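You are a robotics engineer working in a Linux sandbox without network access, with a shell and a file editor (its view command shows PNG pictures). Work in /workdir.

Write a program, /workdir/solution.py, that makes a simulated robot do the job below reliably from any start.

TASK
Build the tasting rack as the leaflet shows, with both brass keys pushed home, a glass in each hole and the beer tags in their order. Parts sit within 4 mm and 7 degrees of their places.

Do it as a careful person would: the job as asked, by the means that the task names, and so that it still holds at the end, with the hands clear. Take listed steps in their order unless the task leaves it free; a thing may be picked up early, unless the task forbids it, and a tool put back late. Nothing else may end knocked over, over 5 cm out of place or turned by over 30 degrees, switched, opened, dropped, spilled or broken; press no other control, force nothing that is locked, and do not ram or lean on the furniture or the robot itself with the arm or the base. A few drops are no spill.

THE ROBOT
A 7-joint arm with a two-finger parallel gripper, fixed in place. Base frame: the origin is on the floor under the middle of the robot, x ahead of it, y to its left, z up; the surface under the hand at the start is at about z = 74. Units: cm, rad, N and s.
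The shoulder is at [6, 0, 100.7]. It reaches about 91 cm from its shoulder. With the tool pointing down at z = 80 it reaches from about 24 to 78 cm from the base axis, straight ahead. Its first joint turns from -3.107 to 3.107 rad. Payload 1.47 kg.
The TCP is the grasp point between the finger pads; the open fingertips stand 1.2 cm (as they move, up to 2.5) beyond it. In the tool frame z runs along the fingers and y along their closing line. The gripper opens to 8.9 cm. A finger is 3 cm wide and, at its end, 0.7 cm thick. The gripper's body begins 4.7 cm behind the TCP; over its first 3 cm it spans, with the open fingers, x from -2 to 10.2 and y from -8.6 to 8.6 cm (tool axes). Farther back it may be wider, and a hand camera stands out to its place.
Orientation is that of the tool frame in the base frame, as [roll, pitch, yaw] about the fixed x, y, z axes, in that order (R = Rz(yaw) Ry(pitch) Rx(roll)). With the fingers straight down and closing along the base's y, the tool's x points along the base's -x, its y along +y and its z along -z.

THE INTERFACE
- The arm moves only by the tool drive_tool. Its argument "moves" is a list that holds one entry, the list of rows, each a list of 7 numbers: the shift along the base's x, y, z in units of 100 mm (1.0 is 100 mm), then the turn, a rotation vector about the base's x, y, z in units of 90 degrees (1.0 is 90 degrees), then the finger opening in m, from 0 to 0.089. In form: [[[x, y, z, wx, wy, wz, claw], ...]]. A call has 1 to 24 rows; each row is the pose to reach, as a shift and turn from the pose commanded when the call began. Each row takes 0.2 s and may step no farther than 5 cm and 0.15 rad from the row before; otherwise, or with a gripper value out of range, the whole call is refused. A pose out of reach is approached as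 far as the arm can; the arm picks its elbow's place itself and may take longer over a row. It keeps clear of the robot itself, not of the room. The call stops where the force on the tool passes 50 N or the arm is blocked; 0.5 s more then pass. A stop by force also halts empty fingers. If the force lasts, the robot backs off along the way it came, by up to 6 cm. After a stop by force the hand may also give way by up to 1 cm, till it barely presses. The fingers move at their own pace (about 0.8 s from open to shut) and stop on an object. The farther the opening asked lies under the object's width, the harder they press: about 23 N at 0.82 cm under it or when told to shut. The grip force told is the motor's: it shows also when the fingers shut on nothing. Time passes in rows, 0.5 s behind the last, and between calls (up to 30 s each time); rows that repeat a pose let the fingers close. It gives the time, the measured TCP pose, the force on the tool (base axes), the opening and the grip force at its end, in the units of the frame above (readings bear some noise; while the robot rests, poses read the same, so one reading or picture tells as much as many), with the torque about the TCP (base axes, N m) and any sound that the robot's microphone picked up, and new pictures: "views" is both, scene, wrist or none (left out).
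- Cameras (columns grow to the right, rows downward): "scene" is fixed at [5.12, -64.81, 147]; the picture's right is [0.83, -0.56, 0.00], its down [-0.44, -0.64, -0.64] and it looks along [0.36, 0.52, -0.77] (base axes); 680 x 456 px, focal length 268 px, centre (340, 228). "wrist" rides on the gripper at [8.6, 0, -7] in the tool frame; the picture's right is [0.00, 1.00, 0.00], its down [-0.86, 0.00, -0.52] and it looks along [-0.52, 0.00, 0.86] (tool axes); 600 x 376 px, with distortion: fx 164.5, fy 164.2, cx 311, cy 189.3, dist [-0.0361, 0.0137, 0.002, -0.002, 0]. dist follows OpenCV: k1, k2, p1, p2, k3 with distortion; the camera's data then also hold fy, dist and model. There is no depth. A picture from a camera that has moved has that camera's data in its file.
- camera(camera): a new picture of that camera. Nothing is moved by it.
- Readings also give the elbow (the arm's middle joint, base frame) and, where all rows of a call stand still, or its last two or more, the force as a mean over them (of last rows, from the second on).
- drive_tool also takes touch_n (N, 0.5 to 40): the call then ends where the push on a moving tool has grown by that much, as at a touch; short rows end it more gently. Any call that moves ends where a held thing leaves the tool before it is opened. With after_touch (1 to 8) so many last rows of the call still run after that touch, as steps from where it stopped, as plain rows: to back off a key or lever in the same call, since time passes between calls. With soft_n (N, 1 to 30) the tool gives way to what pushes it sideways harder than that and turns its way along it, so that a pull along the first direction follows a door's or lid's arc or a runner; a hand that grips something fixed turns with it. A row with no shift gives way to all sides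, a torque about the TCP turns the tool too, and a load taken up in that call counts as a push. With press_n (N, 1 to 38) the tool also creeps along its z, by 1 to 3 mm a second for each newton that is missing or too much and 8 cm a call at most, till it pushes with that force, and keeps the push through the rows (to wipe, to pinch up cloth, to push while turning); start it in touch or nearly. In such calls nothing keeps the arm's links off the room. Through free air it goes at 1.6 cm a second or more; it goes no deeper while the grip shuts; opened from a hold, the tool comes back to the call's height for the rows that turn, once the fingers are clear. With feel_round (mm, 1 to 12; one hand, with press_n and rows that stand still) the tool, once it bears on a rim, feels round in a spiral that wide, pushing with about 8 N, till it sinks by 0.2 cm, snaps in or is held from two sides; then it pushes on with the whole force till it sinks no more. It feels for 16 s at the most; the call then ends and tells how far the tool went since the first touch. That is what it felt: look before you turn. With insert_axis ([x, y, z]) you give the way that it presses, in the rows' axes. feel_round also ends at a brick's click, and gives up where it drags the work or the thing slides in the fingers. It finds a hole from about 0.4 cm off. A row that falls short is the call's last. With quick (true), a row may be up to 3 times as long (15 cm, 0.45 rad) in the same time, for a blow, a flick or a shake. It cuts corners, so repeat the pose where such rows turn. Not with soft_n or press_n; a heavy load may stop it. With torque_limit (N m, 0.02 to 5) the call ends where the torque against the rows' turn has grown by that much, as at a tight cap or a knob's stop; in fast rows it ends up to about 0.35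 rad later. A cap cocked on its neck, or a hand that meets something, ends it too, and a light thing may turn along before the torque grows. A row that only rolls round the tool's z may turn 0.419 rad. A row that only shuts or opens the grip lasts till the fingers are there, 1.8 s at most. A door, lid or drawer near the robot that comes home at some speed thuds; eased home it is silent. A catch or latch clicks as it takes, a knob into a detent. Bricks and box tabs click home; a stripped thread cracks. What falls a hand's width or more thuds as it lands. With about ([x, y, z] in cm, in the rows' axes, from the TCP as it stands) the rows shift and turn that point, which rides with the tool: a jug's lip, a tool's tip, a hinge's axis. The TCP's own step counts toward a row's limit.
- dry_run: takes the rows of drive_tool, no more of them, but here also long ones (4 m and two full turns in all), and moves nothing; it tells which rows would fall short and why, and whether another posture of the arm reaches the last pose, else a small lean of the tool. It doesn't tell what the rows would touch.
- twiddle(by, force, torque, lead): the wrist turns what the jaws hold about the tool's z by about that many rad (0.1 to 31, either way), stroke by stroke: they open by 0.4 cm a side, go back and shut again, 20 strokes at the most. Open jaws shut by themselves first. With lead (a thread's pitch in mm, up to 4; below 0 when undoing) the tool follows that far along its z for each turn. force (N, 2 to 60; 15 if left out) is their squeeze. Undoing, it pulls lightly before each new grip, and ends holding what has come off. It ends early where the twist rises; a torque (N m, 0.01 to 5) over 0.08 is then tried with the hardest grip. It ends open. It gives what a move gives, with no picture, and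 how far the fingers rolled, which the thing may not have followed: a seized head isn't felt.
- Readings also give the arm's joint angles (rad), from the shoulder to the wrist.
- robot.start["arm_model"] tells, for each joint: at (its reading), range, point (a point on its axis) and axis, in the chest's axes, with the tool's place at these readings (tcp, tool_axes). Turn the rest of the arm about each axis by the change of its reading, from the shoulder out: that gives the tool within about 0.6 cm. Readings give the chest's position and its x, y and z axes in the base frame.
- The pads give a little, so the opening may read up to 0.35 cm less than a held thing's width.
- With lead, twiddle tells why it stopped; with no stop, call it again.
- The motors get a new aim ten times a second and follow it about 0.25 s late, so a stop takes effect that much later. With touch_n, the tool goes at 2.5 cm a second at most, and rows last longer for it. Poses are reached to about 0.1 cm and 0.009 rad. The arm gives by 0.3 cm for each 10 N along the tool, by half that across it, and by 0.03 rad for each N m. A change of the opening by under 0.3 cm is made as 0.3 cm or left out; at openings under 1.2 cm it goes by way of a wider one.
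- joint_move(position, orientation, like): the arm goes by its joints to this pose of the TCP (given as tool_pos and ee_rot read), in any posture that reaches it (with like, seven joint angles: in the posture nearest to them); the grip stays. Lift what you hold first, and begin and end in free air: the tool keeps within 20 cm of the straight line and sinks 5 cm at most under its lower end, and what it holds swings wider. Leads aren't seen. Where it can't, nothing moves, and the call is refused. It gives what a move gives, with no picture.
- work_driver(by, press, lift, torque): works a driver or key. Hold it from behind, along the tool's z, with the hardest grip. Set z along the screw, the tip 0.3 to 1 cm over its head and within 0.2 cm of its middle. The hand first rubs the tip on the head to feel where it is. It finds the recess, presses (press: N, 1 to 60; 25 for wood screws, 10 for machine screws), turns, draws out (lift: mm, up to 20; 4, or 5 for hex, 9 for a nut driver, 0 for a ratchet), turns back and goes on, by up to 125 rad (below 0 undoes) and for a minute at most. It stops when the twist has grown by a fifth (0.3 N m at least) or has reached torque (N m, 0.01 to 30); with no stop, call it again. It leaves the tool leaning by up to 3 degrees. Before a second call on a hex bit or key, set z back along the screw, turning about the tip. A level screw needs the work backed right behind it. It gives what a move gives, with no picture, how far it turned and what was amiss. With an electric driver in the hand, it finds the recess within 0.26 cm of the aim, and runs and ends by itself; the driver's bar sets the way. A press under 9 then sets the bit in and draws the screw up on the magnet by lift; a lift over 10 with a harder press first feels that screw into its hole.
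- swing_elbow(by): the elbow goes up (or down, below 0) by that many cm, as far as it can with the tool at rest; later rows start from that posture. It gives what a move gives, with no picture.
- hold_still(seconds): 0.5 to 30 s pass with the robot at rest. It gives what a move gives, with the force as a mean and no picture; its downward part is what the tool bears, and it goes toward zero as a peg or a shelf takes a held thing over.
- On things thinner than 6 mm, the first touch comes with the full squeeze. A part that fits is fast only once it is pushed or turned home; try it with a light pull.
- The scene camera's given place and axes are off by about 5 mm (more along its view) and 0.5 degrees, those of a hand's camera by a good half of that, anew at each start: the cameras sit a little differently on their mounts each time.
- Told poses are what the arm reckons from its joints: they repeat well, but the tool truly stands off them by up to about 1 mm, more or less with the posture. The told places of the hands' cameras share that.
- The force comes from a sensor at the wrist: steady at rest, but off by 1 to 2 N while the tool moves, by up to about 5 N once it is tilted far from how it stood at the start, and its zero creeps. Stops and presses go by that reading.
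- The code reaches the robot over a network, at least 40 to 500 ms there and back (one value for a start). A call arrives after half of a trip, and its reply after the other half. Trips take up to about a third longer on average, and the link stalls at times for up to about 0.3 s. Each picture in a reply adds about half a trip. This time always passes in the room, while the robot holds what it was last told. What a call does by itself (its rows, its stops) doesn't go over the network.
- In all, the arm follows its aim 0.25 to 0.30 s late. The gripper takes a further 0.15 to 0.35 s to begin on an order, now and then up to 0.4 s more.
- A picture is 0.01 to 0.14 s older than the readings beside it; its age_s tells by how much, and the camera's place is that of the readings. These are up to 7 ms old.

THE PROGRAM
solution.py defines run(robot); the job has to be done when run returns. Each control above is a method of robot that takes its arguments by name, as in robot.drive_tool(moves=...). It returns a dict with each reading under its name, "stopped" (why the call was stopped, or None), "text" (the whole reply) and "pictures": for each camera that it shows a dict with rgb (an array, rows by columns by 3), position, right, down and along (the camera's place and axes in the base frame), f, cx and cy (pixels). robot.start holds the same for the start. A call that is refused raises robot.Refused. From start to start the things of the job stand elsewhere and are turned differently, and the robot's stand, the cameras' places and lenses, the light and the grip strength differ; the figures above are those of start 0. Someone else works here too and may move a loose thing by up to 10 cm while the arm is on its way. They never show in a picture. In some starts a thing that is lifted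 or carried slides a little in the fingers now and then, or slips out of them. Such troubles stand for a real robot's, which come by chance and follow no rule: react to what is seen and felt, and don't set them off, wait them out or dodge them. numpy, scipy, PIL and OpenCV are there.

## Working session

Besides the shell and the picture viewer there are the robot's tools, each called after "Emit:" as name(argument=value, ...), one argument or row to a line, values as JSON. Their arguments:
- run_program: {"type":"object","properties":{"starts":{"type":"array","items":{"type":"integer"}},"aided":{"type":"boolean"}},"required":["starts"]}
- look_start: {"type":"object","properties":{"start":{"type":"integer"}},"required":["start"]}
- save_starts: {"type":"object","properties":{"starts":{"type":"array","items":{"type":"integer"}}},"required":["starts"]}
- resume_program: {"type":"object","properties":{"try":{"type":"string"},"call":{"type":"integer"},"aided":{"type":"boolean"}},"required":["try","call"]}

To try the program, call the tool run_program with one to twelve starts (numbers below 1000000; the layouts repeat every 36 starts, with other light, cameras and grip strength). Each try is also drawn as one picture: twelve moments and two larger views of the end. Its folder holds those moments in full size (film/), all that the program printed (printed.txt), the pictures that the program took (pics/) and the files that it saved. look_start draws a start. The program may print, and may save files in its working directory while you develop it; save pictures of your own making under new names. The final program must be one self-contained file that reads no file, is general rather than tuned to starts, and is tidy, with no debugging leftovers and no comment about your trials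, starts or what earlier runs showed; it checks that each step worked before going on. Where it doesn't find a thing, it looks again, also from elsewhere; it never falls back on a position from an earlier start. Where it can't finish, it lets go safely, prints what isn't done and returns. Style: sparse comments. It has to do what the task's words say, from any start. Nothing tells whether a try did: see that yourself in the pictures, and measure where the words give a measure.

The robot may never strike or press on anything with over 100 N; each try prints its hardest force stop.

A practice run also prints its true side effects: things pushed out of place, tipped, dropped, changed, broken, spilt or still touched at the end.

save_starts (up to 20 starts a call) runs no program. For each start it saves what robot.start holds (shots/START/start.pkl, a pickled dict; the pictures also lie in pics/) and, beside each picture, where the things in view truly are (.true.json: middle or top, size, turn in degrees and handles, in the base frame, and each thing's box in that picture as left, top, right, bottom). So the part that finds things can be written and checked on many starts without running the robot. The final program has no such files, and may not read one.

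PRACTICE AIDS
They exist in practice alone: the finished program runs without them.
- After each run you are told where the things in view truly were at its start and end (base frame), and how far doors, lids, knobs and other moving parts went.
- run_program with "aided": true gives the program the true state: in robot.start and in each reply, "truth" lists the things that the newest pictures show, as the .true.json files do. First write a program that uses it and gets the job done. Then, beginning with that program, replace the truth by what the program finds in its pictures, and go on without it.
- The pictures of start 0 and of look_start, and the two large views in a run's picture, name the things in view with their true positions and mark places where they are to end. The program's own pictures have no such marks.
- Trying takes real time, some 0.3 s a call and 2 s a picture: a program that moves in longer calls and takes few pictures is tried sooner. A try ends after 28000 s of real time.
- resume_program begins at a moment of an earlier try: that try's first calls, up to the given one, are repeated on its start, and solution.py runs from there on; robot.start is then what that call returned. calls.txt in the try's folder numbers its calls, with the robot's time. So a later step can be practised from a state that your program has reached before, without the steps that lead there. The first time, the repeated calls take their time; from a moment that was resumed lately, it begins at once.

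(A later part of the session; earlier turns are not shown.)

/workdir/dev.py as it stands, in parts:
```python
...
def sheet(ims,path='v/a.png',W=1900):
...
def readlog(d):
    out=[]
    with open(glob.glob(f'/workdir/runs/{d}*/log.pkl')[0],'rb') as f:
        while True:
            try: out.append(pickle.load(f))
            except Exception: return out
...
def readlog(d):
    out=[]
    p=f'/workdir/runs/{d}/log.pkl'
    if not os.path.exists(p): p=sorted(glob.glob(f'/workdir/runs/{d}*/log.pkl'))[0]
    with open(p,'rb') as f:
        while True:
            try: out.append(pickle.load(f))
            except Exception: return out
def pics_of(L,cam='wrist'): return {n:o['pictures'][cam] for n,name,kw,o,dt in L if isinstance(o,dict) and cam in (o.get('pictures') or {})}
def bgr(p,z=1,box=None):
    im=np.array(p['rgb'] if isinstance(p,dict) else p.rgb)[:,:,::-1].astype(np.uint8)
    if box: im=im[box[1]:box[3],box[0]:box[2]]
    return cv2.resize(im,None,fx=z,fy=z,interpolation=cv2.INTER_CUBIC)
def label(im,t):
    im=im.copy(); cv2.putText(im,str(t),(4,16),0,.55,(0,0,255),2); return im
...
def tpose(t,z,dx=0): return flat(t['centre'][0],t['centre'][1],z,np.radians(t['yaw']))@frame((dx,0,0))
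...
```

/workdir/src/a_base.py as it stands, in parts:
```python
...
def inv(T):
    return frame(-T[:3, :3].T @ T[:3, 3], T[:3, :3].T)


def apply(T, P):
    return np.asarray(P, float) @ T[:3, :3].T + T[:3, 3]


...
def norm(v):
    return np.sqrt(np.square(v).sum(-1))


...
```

View /workdir/runs/010_start0/film.png

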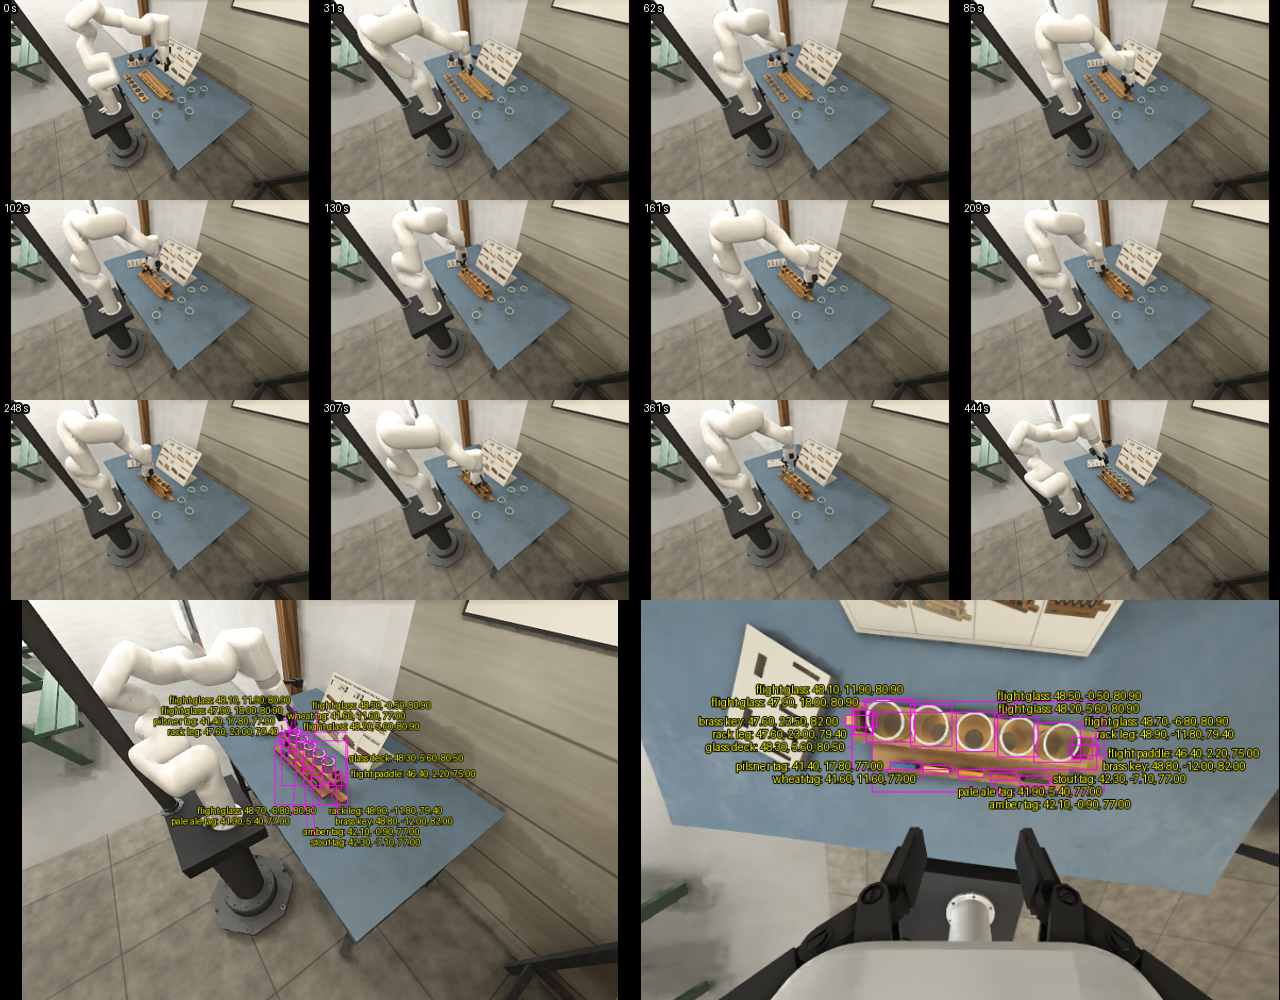

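```bash
cd /workdir; cat runs/010_start0/notes.txt | grep -v travel | cut -c1-170; echo; cat runs/010_start1/notes.txt; echo; cat runs/010_start9/notes.txt; echo; tail -25 runs/010_start4/notes.txt; cat v/t12.txt
```

```text
2 fit paddle [-0.742  0.279 -0.    -0.    -0.     0.029] 0.997 332
10 fit paddle [-0.02  -0.086 -0.     0.    -0.     0.004] 0.755 1214
10 fit deck [-0.22   0.237 -0.    -0.    -0.    -0.006] 0.833 620
10 fit deck [-0.194 -0.04  -0.    -0.    -0.    -0.002] 0.552 402
10 fit deck [-0.245  0.054 -0.    -0.    -0.    -0.004] 0.54 408
10 fit leaflet [ 0.128  0.11  -0.    -0.     0.    -0.015] 0.762 294
10 fit leaflet [ 0.271  0.084 -0.     0.     0.     0.057] 0.382 146
10 fit leaflet [-0.045  0.044 -0.    -0.     0.    -0.013] 0.374 145
17 calibrate [ 0.058 -0.153 -0.149 -0.003  0.    -0.008  0.002  0.021 -0.094  0.004 -0.171  0.041 -0.005] 0.993
17 fit block [-0.194 -0.04   0.     0.    -0.     0.019] 0.766 311
17 fit block [-1.171 -1.075  0.    -0.    -0.     0.039] 0.645 142
17 fit block [-0.924  0.995  0.    -0.    -0.     0.039] 0.483 130
17 tags [3 0 4 1 2] [np.float64(2.5032199858879616), np.float64(0.5652033218606407)]
17 loose [0.951 0.933 0.924 0.923 0.725 0.258 0.252 0.248] [0.795 0.77  0.    0.   ]
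17 pick leg [54.968 45.199 75.6  ] 2.838 [ 0.746 66.654 82.492 -1.146  0.    -0.   ]
19 fit block [-0.013  0.013 -0.001  0.     0.    -0.003] 0.987 471
19 fit leg [-0.029  0.003  0.     0.    -0.     0.   ] 1.0 89
22 grip 1.22 [-0.1  0.2  0.7]
23 lift 1.22 [-0.3  0.1 -0.3] None
25 inhand leg [-0.072  0.014 -0.001 -0.    -0.003  0.   ] 0.915 86
25 fit paddle [ 0.005  0.004 -0.018  0.    -0.     0.002] 0.993 294
27 left [-0.01   0.025 -0.072] [-0.3 -0.2  0.6] stopped in row 9: the force on
30 fit paddle [-0.021  0.007  0.021 -0.     0.    -0.   ] 0.993 405
30 fit leg [ 0.012  0.015 -0.004  0.002  0.001  0.001] 0.966 86
30 confirm leg True (np.float64(0.019705381078569378), np.float64(0.0027759538411357833))
30 pick leg [45.761 49.113 75.599] 2.84 [ 0.891 63.208 82.491 -1.294  0.     0.   ]
32 fit block [ 0.012  0.004  0.021  0.    -0.     0.002] 0.946 543
32 fit leg [-0.025 -0.007  0.     0.    -0.     0.001] 1.0 89
35 grip 1.22 [-0.1 -0.1  0.1]
36 lift 1.22 [ 0.2 -0.2  0. ] None
38 inhand leg [-0.045  0.009 -0.001  0.    -0.002 -0.   ] 0.936 88
38 fit paddle [-0.033 -0.022  0.009  0.     0.    -0.002] 0.997 311
40 left [-0.025 -0.033 -0.007] [-0.5 -0.3  0.7] stopped in row 9: the force on
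43 fit paddle [ 0.055  0.01   0.002  0.    -0.    -0.   ] 0.998 409
43 fit leg [ 0.008  0.009 -0.001  0.002  0.001  0.001] 1.0 89
43 confirm leg True (np.float64(0.012454139717643536), np.float64(0.0022050388806732317))
43 pick deck [30.238 11.566 75.202] 2.741 [ 0.446 26.861 76.336  1.114 -0.     0.   ]
45 fit deck [-0.028 -0.033  0.     0.    -0.     0.   ] 0.996 231
48 grip 6.0 [-0.2 -0.1  0.1]
49 lift 6.0 [-0.4 -0.5 -1.2] None
51 inhand deck [ 0.008  0.012 -0.04  -0.     0.003  0.   ] 0.938 121
51 fit paddle [-0.02   0.086 -0.002  0.     0.     0.   ] 1.0 42
53 left [0.055 0.009 0.012] [-0.2 -0.4  0.4] stopped in row 19: the force o
56 fit paddle [ 0.004  0.015  0.029 -0.     0.     0.001] 0.848 380
56 fit deck [ 0.043  0.    -0.001  0.001 -0.    -0.003] 0.952 220
56 confirm deck True (np.float64(0.04273513514912735), np.float64(0.002708608591295835))
56 pick key [58.203 -7.002 74.   ] 0.655 [-0.115 53.114 76.846  1.111  0.     0.   ]
58 fit key [-0.002 -0.015 -0.     0.    -0.    -0.008] 0.95 96
61 grip 1.41 [-0.2 -0.2  0.5]
62 lift 1.41 [-0.2 -0.1 -0.3] None
64 inhand key [ 0.05   0.034  0.007 -0.     0.     0.   ] 0.806 75
64 fit paddle [ 0.021 -0.087 -0.004 -0.    -0.     0.001] 0.871 54
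66 deck felt 0.015 stopped in row 9: the force on
67 slide True [ 1.048 -0.055  0.068]
71 home -0.453 [-0.5  0.4  0.5] None
74 fit paddle [-0.022 -0.036 -0.009 -0.    -0.    -0.001] 0.947 143
74 fit key [ 0.044  0.051 -0.01  -0.002 -0.    -0.001] 0.973 72
74 confirm key True (np.float64(0.06837377504610492), np.float64(0.0020675988228251157))
74 pick key [ 35.547 -21.752  74.   ] 1.458 [-0.616 35.842 76.846 -0.68   0.     0.   ]
77 fit key [-0.067 -0.024 -0.    -0.    -0.    -0.015] 0.991 105
80 grip 1.41 [-0.2 -0.1  0.6]
81 lift 1.41 [-0.3  0.  -0.1] None
84 inhand key [ 0.041  0.023  0.007  0.    -0.001 -0.   ] 0.887 94
84 fit paddle [ 0.046 -0.024  0.026 -0.     0.    -0.002] 0.947 180
86 deck felt 0.03 stopped in row 11: the force o
87 slide True [1.086 0.067 0.079]
91 home -0.457 [ 0.2 -0.9  0.6] None
94 fit paddle [-0.015  0.057  0.003 -0.     0.     0.003] 0.961 198
94 fit key [-0.045  0.034 -0.006 -0.    -0.     0.001] 0.78 32
94 confirm key True (np.float64(0.056397628262333535), np.float64(0.0009241038630760729))
94 pick pilsner tag [51.483 39.031 74.52 ] 0.933 [ 0.71  59.947 78.893  0.461  0.    -0.   ]
96 fit block [-0.005  0.021  0.019 -0.     0.    -0.001] 0.94 548
96 fit pilsner tag [ 0.008  0.001 -0.     0.     0.     0.001] 0.891 98
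99 grip 0.72 [ 0.2 -0.1  0.5]
100 lift 0.68 [ 0.1 -0.1  0.1] None
102 inhand pilsner tag [-0.038  0.02  -0.009  0.    -0.001 -0.   ] 0.781 100
102 fit paddle [-0.009  0.018  0.002 -0.     0.    -0.002] 0.899 89
104 left [ 0.087 -0.015  0.963] [ 0.1 -0.2  0.4] stopped in row 5: the force on
105 feel [ 0.117 -0.195 -0.117] [ 0.2 -1.5  0.6] , -0.04, 100.68]
chest axes: [[1.0, -0.0001, 0.0], [0.0001, 1.0, 0.0], [0.0, 0.0, 1.0]]
stopped in row 4: it sank and bears again, or is held from two sides; the commanded pose is now the measured one
109 fit paddle [ 0.064 -0.107  0.001  0.    -0.    -0.001] 0.989 176
109 fit pilsner tag [-0.016  0.037 -0.011 -0.001  0.003  0.004] 1.0 110
109 confirm pilsner tag True (np.float64(0.04150058300999574), np.float64(0.0049558529503111945))
109 pick wheat tag [39.875 43.977 74.54 ] 0.94 [ 0.915 55.53  78.912  0.254  0.    -0.   ]
111 fit block [ 0.007 -0.     0.04  -0.    -0.     0.002] 0.898 440
111 fit wheat tag [-0.007  0.003 -0.     0.     0.    -0.002] 0.945 104
114 grip 0.68 [ 0.1 -0.1  0.6]
115 lift 0.68 [ 0.2 -0.1  0.1] None
117 inhand wheat tag [ 0.011  0.016 -0.005  0.001 -0.002 -0.   ] 0.906 116
117 fit paddle [ 0.019  0.02  -0.001  0.    -0.     0.002] 0.679 55
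119 left [ 0.005 -0.051 -0.121] [ 0.3 -0.1  0.9] stopped in row 9: the force on
122 fit paddle [-0.039 -0.012 -0.003  0.    -0.    -0.002] 0.854 169
122 fit wheat tag [ 0.009  0.046 -0.012 -0.002  0.001  0.001] 0.927 102
122 confirm wheat tag True (np.float64(0.04803323445742558), np.float64(0.0024710794818983313))
122 pick pale ale tag [55.358 37.42  74.58 ] 0.881 [ 0.649 61.951 78.952  0.522 -0.    -0.   ]
124 fit block [ 0.003  0.001 -0.033  0.    -0.    -0.003] 0.939 383
124 fit pale ale tag [ 0.004  0.004 -0.    -0.    -0.    -0.005] 0.9 99
127 grip 0.68 [ 0.4 -0.3  0.2]
128 lift 0.68 [ 0.1 -0.5 -0.1] None
130 inhand pale ale tag [-0.083  0.02  -0.023  0.    -0.001  0.   ] 0.906 116
130 fit paddle [ 0.04  -0.062 -0.    -0.    -0.    -0.   ] 0.895 34
132 left [ 0.024  0.005 -0.089] [ 0.  -0.1  1. ] stopped in row 9: the force on
135 fit paddle [-0.02   0.037 -0.005  0.    -0.     0.001] 0.946 106
135 fit pale ale tag [ 0.01   0.034 -0.002 -0.002  0.002  0.   ] 0.873 96
135 confirm pale ale tag True (np.float64(0.03586616648306396), np.float64(0.0027156402932173563))
135 pick amber tag [43.75  42.336 74.546] 0.88 [ 0.843 56.739 78.919  0.325 -0.    -0.   ]
137 fit block [ 0.013 -0.029  0.008 -0.    -0.     0.002] 0.839 250
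137 fit amber tag [-0.007  0.018 -0.     0.     0.     0.002] 0.909 100
140 grip 0.68 [0.1 0.  0.3]
141 lift 0.68 [ 0.3 -0.3 -0.1] None
144 inhand amber tag [-0.04   0.016  0.003  0.001 -0.001 -0.001] 0.797 102
144 fit paddle [-0.032  0.002 -0.002  0.    -0.     0.004] 0.893 108
146 left [ 0.003  0.008 -0.081] [-0.1 -0.3  1. ] stopped in row 9: the force on
149 fit paddle [ 0.01   0.004 -0.004  0.    -0.    -0.001] 0.979 137
149 fit amber tag [ 0.033 -0.065 -0.01   0.003  0.006 -0.004] 1.0 110
149 confirm amber tag True (np.float64(0.07381178839024331), np.float64(0.007141425107604133))
149 pick stout tag [47.632 40.661 74.554] 0.874 [ 0.774 58.208 78.927  0.396 -0.    -0.   ]
152 fit block [-0.027 -0.03  -0.007 -0.    -0.    -0.   ] 0.971 203
152 fit stout tag [-0.001  0.017 -0.    -0.     0.     0.003] 0.891 98
155 grip 0.68 [ 0.2 -0.4  0.5]
156 lift 0.68 [ 0.3 -0.2 -0.3] None
159 inhand stout tag [ 0.017  0.006  0.01   0.001  0.    -0.001] 0.648 83
159 fit paddle [-0.114 -0.009 -0.003 -0.    -0.     0.005] 0.854 82
161 left [ 0.051 -0.037 -0.072] [ 0.6 -0.3  0.6] stopped in row 9: the force on
164 fit paddle [ 0.174  0.013  0.    -0.    -0.    -0.01 ] 0.835 116
164 fit stout tag [ 0.003 -0.082 -0.019  0.003  0.001  0.001] 0.991 107
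164 confirm stout tag True (np.float64(0.08455603134668459), np.float64(0.0035551005438892156))
164 pick glass [ 70.  -29.8  74. ] 2.744 [-0.435 70.576 83.731 -0.088  0.     0.   ]
166 rim [(np.float32(0.9165836), array([-0.08, -0.  ,  0.  ]))]
169 grip 5.17 [ 0.3 -0.5  0.1]
170 lift 5.17 [ 0.2 -0.2 -0.8] None
172 fit paddle [ 0.051 -0.019  0.001  0.    -0.     0.006] 0.942 97
174 left [ 0.081  0.092 -0.132] [ 0.1 -0.2  0.3] stopped in row 24: the force o
177 fit paddle [-0.077  0.041  0.002  0.    -0.    -0.004] 0.886 209
177 rim [(np.float32(0.80483514), array([0.16, 0.  , 0.  ]))]
177 confirm glass True (np.float64(0.1599999999998687), np.float64(0.0))
177 pick glass [ 61.2 -25.   74. ] 2.883 [-0.425 60.575 83.731 -0.099  0.     0.   ]
179 rim [(np.float32(0.9250184), array([-0.08,  0.08,  0.  ]))]
182 grip 5.05 [ 0.4 -0.1  0.1]
183 lift 5.05 [ 0.2 -0.1 -1.1] None
186 fit paddle [ 0.    -0.042 -0.007 -0.    -0.     0.002] 0.799 167
188 left [ 0.028  0.065 -0.113] [0.2 0.1 0.6] stopped in row 24: the force o
191 fit paddle [ 0.005 -0.01  -0.017 -0.    -0.    -0.001] 0.809 351
191 rim [(np.float32(0.81944454), array([0.16, 0.08, 0.  ]))]
191 confirm glass True (np.float64(0.17888543819986816), np.float64(0.0))
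191 pick glass [ 46.2 -38.6  74. ] 2.877 [-0.765 55.703 83.731 -0.021  0.     0.   ]
193 rim [(np.float32(0.9043765), array([-0., -0.,  0.]))]
196 grip 5.13 [0.6 0.  0.4]
197 lift 5.13 [ 0.4  0.1 -1.1] None
200 fit paddle [-0.037  0.01  -0.002 -0.    -0.    -0.   ] 0.782 136
202 left [-0.035 -0.009 -0.069] [0.1 0.2 0.6] stopped in row 24: the force o
205 fit paddle [-0.006  0.027 -0.011  0.    -0.    -0.   ] 0.845 366
205 rim [(np.float32(0.8142472), array([-0.,  0.,  0.]))]
205 confirm glass True (np.float64(1.2790077635248396e-13), np.float64(0.0))
205 pick glass [ 48.4 -28.6  74. ] 2.867 [-0.593 51.118 83.731  0.069  0.     0.   ]
207 rim [(np.float32(0.908957), array([-0.16, -0.08,  0.  ]))]
210 grip 5.05 [0.5 0.2 0.5]
211 lift 5.05 [ 0.7  0.  -1.1] None
213 fit paddle [ 0.021 -0.01  -0.004  0.     0.     0.001] 0.921 197
215 left [ 0.026 -0.022 -0.027] [ 0.2 -0.1  0.4] stopped in row 24: the force o
218 fit paddle [-0.018  0.003 -0.011  0.    -0.    -0.   ] 0.785 317
218 rim [(np.float32(0.82033837), array([0.08, 0.  , 0.  ]))]
218 confirm glass True (np.float64(0.0799999999998704), np.float64(0.0))
218 pick glass [ 26.8 -28.8  74. ] 2.878 [-0.945 35.495 83.731 -0.102  0.     0.   ]
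220 rim [(np.float32(0.9239552), array([-0.16, -0.08,  0.  ]))]
223 grip 5.13 [ 0.4  0.1 -0.1]
224 lift 5.13 [ 0.2  0.1 -1.3] None
226 fit paddle [ 0.008  0.005  0.004 -0.     0.     0.002] 0.846 104
228 left [-0.016 -0.056  0.052] [ 0.3 -0.1  0.3] stopped in row 24: the force o
231 fit paddle [ 0.025  0.011  0.009  0.    -0.    -0.002] 0.742 273
231 rim [(np.float32(0.8284871), array([0.08, 0.  , 0.  ]))]
231 confirm glass True (np.float64(0.0799999999998704), np.float64(0.0))

2 fit paddle [ 0.23   0.092 -0.    -0.     0.    -0.001] 0.859 341
3 travel 7 [ -0.595  54.    106.      0.     -0.     -0.45 ] None
5 travel 7 [ -0.895  42.    106.      0.     -0.     -0.1  ] None
7 travel 10 [ -0.095  38.    106.      0.     -0.     -0.3  ] None
9 travel 9 [  0.505  48.    106.      0.     -0.     -0.35 ] None
10 fit paddle [ 0.033  0.035 -0.     0.     0.     0.   ] 0.48 962
10 fit paddle [ 0.263  0.128 -0.     0.     0.    -0.001] 0.478 958
10 fit paddle [ 0.309 -0.423 -0.     0.    -0.    -0.005] 0.195 403
10 fit paddle [ 0.11   0.424 -0.     0.     0.    -0.002] 0.373 735
10 fit deck [ 0.145 -0.095 -0.     0.     0.    -0.027] 0.654 923
10 fit deck [-0.203  0.21  -0.    -0.    -0.    -0.028] 0.501 743
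10 fit deck [ 0.298 -0.032 -0.    -0.    -0.    -0.012] 0.765 13
10 fit leaflet [ 0.233  0.101 -0.    -0.     0.     0.006] 0.572 159
10 fit leaflet [-0.006 -0.131  0.    -0.    -0.     0.041] 0.41 118
10 fit leaflet [ 0.121 -0.073 -0.    -0.    -0.    -0.016] 0.391 101
11 travel 6 [  0.805  40.    106.      0.      0.     -0.1  ] None
13 travel 12 [  0.105  58.    106.      0.     -0.     -0.4  ] None
15 travel 11 [ -0.395  36.    106.      0.      0.      0.   ] None
17 travel 12 [ -0.995  58.    106.      0.     -0.     -0.3  ] None
19 travel 9 [ -1.395  42.    106.      0.      0.     -0.2  ] None
20 fit paddle [ 0.178  0.005 -0.     0.    -0.    -0.007] 0.473 1751
20 fit paddle [ 0.436  0.133 -0.     0.    -0.    -0.008] 0.471 1745
20 fit paddle [ 0.731 -0.315  0.     0.    -0.     0.001] 0.218 825
20 fit paddle [ 0.313  0.393 -0.     0.    -0.    -0.01 ] 0.354 1267
20 fit deck [ 0.005  0.037 -0.     0.    -0.    -0.004] 0.537 1320
20 fit deck [ 0.15  -0.058 -0.     0.     0.    -0.031] 0.538 1322
20 fit deck [ 0.342 -0.272  0.     0.    -0.    -0.01 ] 0.658 25
20 fit deck [-0.227  0.277 -0.    -0.    -0.    -0.033] 0.418 1089
20 fit leaflet [ 0.374  0.124  0.    -0.    -0.    -0.011] 0.544 282
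20 fit leaflet [ 0.607  0.225  0.    -0.    -0.    -0.006] 0.546 283
20 fit leaflet [ 0.214 -0.182 -0.    -0.    -0.     0.049] 0.317 162
20 fit leaflet [ 0.481  0.063  0.     0.    -0.    -0.028] 0.352 179
20 GAVE UP not found: paddle, deck, leaflet

2 fit paddle [-0.153  0.2   -0.    -0.    -0.    -0.009] 0.995 395
3 travel 5 [  0.228  54.    106.      0.     -0.     -0.45 ] None
5 travel 7 [ -0.072  42.    106.      0.     -0.     -0.1  ] None
7 travel 10 [  0.728  38.    106.      0.     -0.     -0.3  ] None
9 travel 9 [  1.328  48.    106.      0.      0.     -0.35 ] None
10 fit paddle [ 0.002 -0.021 -0.    -0.    -0.    -0.003] 0.469 930
10 fit paddle [-0.151  0.178 -0.    -0.    -0.    -0.012] 0.469 930
10 fit paddle [ 0.207 -0.324  0.     0.    -0.    -0.01 ] 0.227 461
10 fit paddle [-0.336  0.495 -0.     0.     0.    -0.011] 0.303 602
10 fit deck [-0.214 -0.133 -0.     0.    -0.    -0.018] 0.727 562
10 fit deck [ 0.252 -0.32  -0.     0.     0.    -0.015] 0.576 396
10 fit deck [-0.289  0.198 -0.    -0.    -0.    -0.016] 0.438 375
10 fit leaflet [ 0.159 -0.264  0.    -0.    -0.    -0.012] 0.79 241
10 fit leaflet [-0.226  0.275  0.     0.     0.    -0.043] 0.346 100
10 fit leaflet [ 0.013 -0.145  0.    -0.    -0.     0.036] 0.343 107
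11 travel 6 [  1.628  40.    106.      0.      0.     -0.1  ] None
13 travel 12 [  0.928  58.    106.      0.      0.     -0.4  ] None
15 travel 11 [  0.428  36.    106.      0.      0.      0.   ] None
17 travel 12 [ -0.172  58.    106.      0.      0.     -0.3  ] None
19 travel 9 [ -0.572  42.    106.      0.      0.     -0.2  ] None
20 fit paddle [ 0.069  0.113 -0.    -0.    -0.     0.001] 0.494 1819
20 fit paddle [-0.082  0.29  -0.    -0.    -0.    -0.01 ] 0.494 1819
20 fit paddle [ 0.385 -0.119  0.    -0.    -0.    -0.002] 0.215 800
20 fit paddle [-0.313  0.605 -0.     0.     0.    -0.007] 0.356 1272
20 fit deck [-0.004  0.036 -0.     0.     0.     0.002] 0.687 1176
20 fit leaflet [ 0.099  0.453  0.     0.    -0.     0.002] 0.574 323
20 GAVE UP not found: paddle

43 fit paddle [-0.025  0.026  0.003  0.     0.    -0.003] 0.922 380
43 fit leg [-0.032 -0.017 -0.001  0.004  0.003  0.002] 0.944 84
43 confirm leg True (np.float64(0.035991655065071335), np.float64(0.005409100163645114))
43 pick deck [43.301 25.991 75.138] 2.722 [ 0.609 45.44  76.272 -1.393 -0.     0.   ]
44 travel 19 [ 0.609 45.44  80.772 -1.393 -0.     0.   ] None
45 fit deck [-0.039  0.034  0.    -0.    -0.    -0.001] 0.991 231
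48 grip 6.01 [-0.1 -0.4  0. ]
49 lift 6.01 [ 0.1  0.2 -1.3] None
50 travel 7 [ 0.643 55.855 87.442 -1.365 -0.     0.   ] None
51 inhand deck [-0.049 -0.002  0.012  0.     0.001 -0.   ] 0.852 115
51 fit paddle [ 0.009 -0.009 -0.    -0.    -0.     0.002] 0.95 38
53 left [0.086 0.041 0.02 ] [-0.3  0.4  0.5] stopped in row 19: the force o
56 fit paddle [ 0.085  0.024  0.014 -0.     0.    -0.001] 0.921 440
56 fit deck [-0.001  0.016 -0.013 -0.001 -0.003  0.001] 0.91 212
56 confirm deck True (np.float64(0.020941334184160037), np.float64(0.0029485129046092524))
56 pick key [55.35   1.209 74.   ] 0.784 [ 0.027 50.317 77.104  0.122  0.    -0.3  ]
57 travel 13 [ 0.023 48.997 81.403  0.126  0.    -0.3  ] None
58 fit key [-0.109 -0.014 -0.     0.    -0.    -0.024] 0.881 96
61 grip 1.41 [-0.5 -0.5  0. ]
62 lift 1.41 [-0.5 -0.7 -0.9] None
64 travel 24 [ 1.007 62.003 85.676  1.414  0.    -0.3  ] None
65 inhand key [ 0.029  0.018  0.006 -0.     0.001 -0.001] 0.67 69
65 fit paddle [ 0.027 -0.047  0.     0.     0.    -0.   ] 0.952 20
65 TROUBLE the rack is not where it was None
65 GAVE UP still holding
0 leaf -2,18 [] 9s
1 leaflet True
1 leaf -1,17 ['TROUBLE a key cannot be reached'] 1s
2 leaflet True
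2 leaf 4,-20 ['key l0.60 m0.4', 'fetch', 'key l0.15 m0.1', 'glas l0.60 m1.2', 'glas l0.15 m2.5'] 7s
3 leaflet True
3 leaf -3,11 ['key l0.15 m1.1', 'key l0.85 m-0.3', 'glas l0.15 m2.4'] 16s
4 leaflet True
4 leaf 6,13 ['key l0.30 m0.8', 'TROUBLE the pale ale tag cannot be gripped'] 3s
5 leaflet True
5 leaf -9,16 ['fetch', 'leg l0.30 m1.9', 'NOWAY', 'key l0.85 m-1.9', 'TROUBLE the pilsner tag cannot be gripped'] 5s
6 leaflet True
6 leaf 6,14 ['key l0.15 m2.4', 'fetch', 'glas l0.60 m1.1', 'glas l0.30 m2.0'] 14s
7 leaflet True
7 leaf -5,12 ['deck l0.15 m2.2', 'key l0.00 m0.3', 'glas l0.45 m1.4'] 14s
8 leaflet True
8 leaf -0,17 ['key l0.15 m2.5', 'fetch', 'key l0.00 m0.4'] 9s
9 leaflet True
9 leaf 5,14 ['key l0.45 m1.6', 'fetch'] 10s
10 leaflet True
10 leaf 2,17 ['glas l0.60 m1.1', 'NOWAY', 'glas l0.15 m2.4'] 9s
11 leaflet True
11 leaf -0,17 ['key l0.85 m-0.4'] 9s
12 leaflet True
12 leaf -0,15 ['key l0.85 m-1.6', 'NOWAY', 'glas l0.30 m2.0', 'glas l0.15 m2.4'] 9s
13 leaflet True
13 leaf -4,15 ['NOWAY', 'glas l0.45 m1.2', 'NOWAY', 'glas l0.30 m1.9'] 10s
14 leaflet True
14 leaf 2,19 ['glas l0.72 m0.4', 'glas l0.45 m1.5'] 8s
15 leaflet True
15 leaf -9,10 ['TROUBLE a key cannot be reached'] 0s
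16 leaflet True
16 leaf 6,12 ['key l0.45 m0.3', 'fetch'] 8s
17 leaflet True
17 leaf 0,17 ['fetch', 'key l0.15 m0.2', 'glas l0.30 m2.0'] 12s
18 leaflet True
18 leaf 3,-17 ['key l0.85 m-0.5', 'fetch', 'TROUBLE a key cannot be reached'] 2s
19 leaflet True
19 leaf 8,16 ['glas l0.45 m1.5', 'glas l0.15 m2.4'] 8s
20 leaflet True
20 leaf -3,19 ['deck l0.15 m2.2', 'key l0.15 m1.0', 'key l0.00 m0.3', 'glas l0.60 m1.1', 'glas l0.15 m2.4', 'glas l0.15 m2.4'] 8s
21 leaflet True
21 leaf 0,11 [] 8s
22 leaflet True
22 leaf 20,-11 ['glas l0.30 m2.0'] 9s
23 leaflet True
23 leaf -2,11 ['TROUBLE a key cannot be reached'] 0s
24 leaflet True
24 leaf 5,13 ['key l0.15 m0.7', 'key l0.85 m-0.4'] 9s
25 leaflet True
25 leaf 2,-12 ['key l0.15 m2.2', 'fetch', 'leg l0.15 m2.4', 'key l0.15 m1.0', 'glas l0.30 m2.0'] 10s
26 leaflet True
26 leaf -12,16 [] 7s
27 leaflet True
27 leaf -12,15 ['key l0.15 m1.7', 'fetch', 'glas l0.45 m1.6'] 10s
28 leaflet True
28 leaf 1,10 ['leg l0.15 m2.4', 'TROUBLE the amber tag cannot be gripped'] 4s
29 leaflet True
29 leaf 2,20 ['deck l0.30 m1.4', 'key l0.30 m0.8', 'key l0.30 m0.6', 'glas l0.15 m2.2', 'glas l0.15 m2.4'] 10s
30 leaflet True
30 leaf -0,16 ['key l0.00 m0.2', 'glas l0.30 m2.0'] 9s
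31 leaflet True
31 leaf 10,16 ['fetch', 'key l0.15 m1.7', 'fetch'] 8s
32 leaflet True
32 leaf -5,14 ['key l0.15 m0.6', 'glas l0.15 m2.5'] 7s
33 leaflet True
33 leaf -3,13 ['key l0.30 m2.1', 'fetch', 'glas l0.30 m2.0', 'glas l0.30 m2.0'] 9s
34 leaflet False
34 leaf 3,18 ['leg l0.15 m2.5', 'TROUBLE the pale ale tag cannot be gripped'] 3s
35 leaflet True
35 leaf -1,-14 ['key l0.00 m0.3', 'glas l0.60 m1.0', 'glas l0.45 m1.6', 'glas l0.15 m2.4'] 9s
```

```bash
cd /workdir && cat > q1.py <<'EOF'
exec(open('dev.py').read())
L=readlog('010_start0')
P=None
last={}
for n,name,kw,o,dt in L:
    if not isinstance(o,dict) or 'truth' not in o: continue
    for t in o['truth']:
        if t['name']=='flight paddle': P=tpose(t,76.1,-3.3)
    s=[]
    for t in o['truth']:
        if t['name'] in('brass key','rack leg','glass deck','flight paddle'):
            c=apply(inv(P),t['centre'])
            if c[2]>2 or t['name']=='flight paddle':
                k=(t['name'],np.sign(c[0]) if t['name']!='glass deck' else 0)
                c=np.round(c if t['name']!='flight paddle' else t['centre'],2)
                if k not in last or norm(last[k]-c)>.06: s.append((t['name'],c.tolist(),t['yaw'])); last[k]=c
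    if s: print(n,name,s)
print(L[-1][3]['truth'][:3])
pics=pics_of(L); print(list(pics))
sheet([label(bgr(pics[n],2,(100,60,520,300)),n) for n in (96,109,149,164)],W=1700)
EOF
python3 q1.py
```

```text
0 start [('flight paddle', [46.3, 2.3, 75.1], -88.0), ('rack leg', [-43.49, 1.13, 2.8], -113.0), ('rack leg', [-39.27, 10.19, 2.8], -113.0)]
1 joint_move [('rack leg', [-43.49, 1.13, 2.8], -113.0), ('rack leg', [-39.27, 10.19, 2.8], -113.0)]
2 camera [('rack leg', [-43.49, 1.13, 2.8], -113.0), ('rack leg', [-39.27, 10.19, 2.8], -113.0)]
3 drive_tool [('rack leg', [-43.49, 1.13, 2.8], -113.0), ('rack leg', [-39.27, 10.19, 2.8], -113.0)]
4 camera [('rack leg', [-43.49, 1.13, 2.8], -113.0), ('rack leg', [-39.27, 10.19, 2.8], -113.0)]
5 drive_tool [('rack leg', [-43.49, 1.13, 2.8], -113.0), ('rack leg', [-39.27, 10.19, 2.8], -113.0)]
6 camera [('rack leg', [-43.49, 1.13, 2.8], -113.0), ('rack leg', [-39.27, 10.19, 2.8], -113.0)]
7 drive_tool [('rack leg', [-43.49, 1.13, 2.8], -113.0), ('rack leg', [-39.27, 10.19, 2.8], -113.0)]
8 camera [('rack leg', [-43.49, 1.13, 2.8], -113.0), ('rack leg', [-39.27, 10.19, 2.8], -113.0)]
9 drive_tool [('rack leg', [-43.49, 1.13, 2.8], -113.0), ('rack leg', [-39.27, 10.19, 2.8], -113.0)]
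10 camera [('rack leg', [-43.49, 1.13, 2.8], -113.0), ('rack leg', [-39.27, 10.19, 2.8], -113.0)]
11 drive_tool [('rack leg', [-43.49, 1.13, 2.8], -113.0), ('rack leg', [-39.27, 10.19, 2.8], -113.0)]
12 drive_tool [('rack leg', [-43.49, 1.13, 2.8], -113.0), ('rack leg', [-39.27, 10.19, 2.8], -113.0)]
13 camera [('rack leg', [-43.49, 1.13, 2.8], -113.0), ('rack leg', [-39.27, 10.19, 2.8], -113.0)]
14 drive_tool [('rack leg', [-43.49, 1.13, 2.8], -113.0), ('rack leg', [-39.27, 10.19, 2.8], -113.0)]
15 camera [('rack leg', [-43.49, 1.13, 2.8], -113.0), ('rack leg', [-39.27, 10.19, 2.8], -113.0)]
16 drive_tool [('rack leg', [-43.49, 1.13, 2.8], -113.0), ('rack leg', [-39.27, 10.19, 2.8], -113.0)]
17 camera [('rack leg', [-43.49, 1.13, 2.8], -113.0), ('rack leg', [-39.27, 10.19, 2.8], -113.0)]
18 drive_tool [('rack leg', [-43.49, 1.13, 2.8], -113.0), ('rack leg', [-39.27, 10.19, 2.8], -113.0)]
19 camera [('rack leg', [-43.49, 1.13, 2.8], -113.0), ('rack leg', [-39.27, 10.19, 2.8], -113.0)]
20 drive_tool [('rack leg', [-43.49, 1.13, 2.8], -113.0), ('rack leg', [-39.27, 10.19, 2.8], -113.0)]
21 drive_tool [('rack leg', [-43.49, 1.13, 2.8], -113.0), ('rack leg', [-39.27, 10.19, 2.8], -113.0)]
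22 drive_tool [('rack leg', [-43.49, 1.13, 2.8], -113.0), ('rack leg', [-39.27, 10.19, 2.8], -113.0)]
23 drive_tool [('rack leg', [-43.49, 1.13, 2.8], -113.0), ('rack leg', [-39.27, 10.19, 4.8], -113.0)]
24 drive_tool [('rack leg', [-43.49, 1.13, 2.8], -113.0), ('rack leg', [-17.45, 1.93, 5.8], -88.0)]
25 camera [('rack leg', [-43.49, 1.13, 2.8], -113.0), ('rack leg', [-17.45, 1.93, 5.8], -88.0)]
26 drive_tool [('rack leg', [-43.49, 1.13, 2.8], -113.0), ('rack leg', [-17.55, 1.93, 5.0], -88.0)]
27 drive_tool [('rack leg', [-43.49, 1.13, 2.8], -113.0), ('rack leg', [-17.45, 1.93, 3.3], -88.0)]
28 drive_tool [('rack leg', [-43.49, 1.13, 2.8], -113.0), ('rack leg', [-17.45, 1.93, 3.3], -88.0)]
29 drive_tool [('rack leg', [-43.49, 1.13, 2.8], -113.0), ('rack leg', [-17.45, 1.93, 3.3], -88.0)]
30 camera [('rack leg', [-43.49, 1.13, 2.8], -113.0), ('rack leg', [-17.45, 1.93, 3.3], -88.0)]
31 drive_tool [('rack leg', [-43.49, 1.13, 2.8], -113.0), ('rack leg', [-17.45, 1.93, 3.3], -88.0)]
32 camera [('rack leg', [-43.49, 1.13, 2.8], -113.0), ('rack leg', [-17.45, 1.93, 3.3], -88.0)]
33 drive_tool [('rack leg', [-43.49, 1.13, 2.8], -113.0), ('rack leg', [-17.45, 1.93, 3.3], -88.0)]
34 drive_tool [('rack leg', [-43.49, 1.13, 2.8], -113.0), ('rack leg', [-17.45, 1.93, 3.3], -88.0)]
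35 drive_tool [('rack leg', [-43.49, 1.13, 2.8], -113.0), ('rack leg', [-17.45, 1.93, 3.3], -88.0)]
36 drive_tool [('rack leg', [-43.49, 1.13, 4.8], -113.0), ('rack leg', [-17.45, 1.93, 3.3], -88.0)]
37 drive_tool [('rack leg', [17.38, 2.01, 5.8], -88.0)]
39 drive_tool [('rack leg', [17.38, 2.11, 5.0], -88.0)]
40 drive_tool [('rack leg', [17.38, 2.01, 3.3], -88.0)]
41 drive_tool [('rack leg', [17.28, 2.01, 3.3], -88.0)]
50 drive_tool [('glass deck', [-0.06, -4.49, 9.6], -88.0)]
52 drive_tool [('glass deck', [-0.13, 2.02, 8.7], -88.0)]
53 drive_tool [('rack leg', [-17.44, 2.03, 3.3], -88.0), ('glass deck', [-0.13, 2.02, 4.4], -88.0)]
54 drive_tool [('rack leg', [-17.45, 1.93, 3.3], -88.0)]
63 drive_tool [('brass key', [-20.45, 1.93, 7.5], 92.0)]
65 drive_tool [('brass key', [-20.25, 1.92, 6.5], 92.0)]
66 drive_tool [('brass key', [-20.25, 1.92, 5.9], 92.0)]
67 drive_tool [('brass key', [-18.74, 1.97, 6.0], 92.0)]
68 drive_tool [('brass key', [-18.74, 1.97, 5.9], 92.0)]
71 drive_tool [('rack leg', [17.68, 2.1, 3.3], -88.0), ('brass key', [-17.14, 2.01, 6.0], 92.0), ('rack leg', [-17.04, 2.01, 3.3], -88.0), ('glass deck', [0.37, 2.1, 4.5], -88.0)]
72 drive_tool [('rack leg', [17.38, 2.01, 3.3], -88.0), ('brass key', [-17.64, 2.03, 5.9], 92.0), ('rack leg', [-17.45, 1.93, 3.3], -88.0), ('glass deck', [0.07, 2.01, 4.4], -88.0)]
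82 drive_tool [('brass key', [20.85, 1.19, 10.5], -103.0)]
83 drive_tool [('brass key', [20.18, 2.11, 7.4], -88.0)]
85 drive_tool [('brass key', [20.18, 2.01, 6.6], -88.0)]
86 drive_tool [('brass key', [20.18, 2.11, 5.9], -88.0)]
87 drive_tool [('brass key', [18.68, 2.06, 6.0], -88.0)]
88 drive_tool [('brass key', [18.68, 2.06, 5.9], -88.0)]
91 drive_tool [('rack leg', [16.98, 2.02, 3.3], -88.0), ('brass key', [-18.34, 1.96, 6.0], 92.0), ('rack leg', [-17.75, 1.94, 3.3], -88.0), ('brass key', [17.08, 2.02, 6.0], -88.0), ('glass deck', [-0.53, 2.03, 4.5], -88.0)]
92 drive_tool [('rack leg', [17.28, 2.01, 3.3], -88.0), ('brass key', [-17.94, 2.04, 5.9], 92.0), ('rack leg', [-17.45, 1.93, 3.3], -88.0), ('brass key', [17.58, 2.0, 5.9], -88.0), ('glass deck', [-0.03, 2.02, 4.4], -88.0)]
105 drive_tool [('flight paddle', [46.4, 2.2, 75.1], -88.0), ('rack leg', [17.38, 2.01, 3.3], -88.0), ('brass key', [-17.95, 1.94, 5.9], 92.0), ('brass key', [17.58, 1.9, 5.9], -88.0)]
228 drive_tool [('flight paddle', [46.4, 2.2, 75.0], -88.0)]
[{'name': 'flight paddle', 'centre': [46.4, 2.2, 75.0], 'size': [45.8, 12.0, 2.1], 'yaw': -88.0, 'tilt': 0, 'foot_top_z': [74.0, 76.1]}, {'name': 'rack leg', 'centre': [48.9, -11.8, 79.4], 'size': [1.2, 5.6, 8.6], 'yaw': -88.0, 'tilt': 0, 'foot_top_z': [75.0, 83.7]}, {'name': 'brass key', 'centre': [47.6, 23.5, 82.0], 'size': [3.5, 1.4, 1.9], 'yaw': 92.0, 'tilt': 0, 'foot_top_z': [81.1, 83.0]}]
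[0, 2, 4, 6, 8, 10, 13, 15, 17, 19, 25, 30, 32, 38, 43, 45, 51, 56, 58, 64, 74, 77, 84, 94, 96, 102, 109, 111, 117, 122, 124, 130, 135, 137, 144, 149, 152, 159, 164, 166, 172, 177, 179, 186, 191, 193, 200, 205, 207, 213, 218, 220, 226, 231, 233]
```

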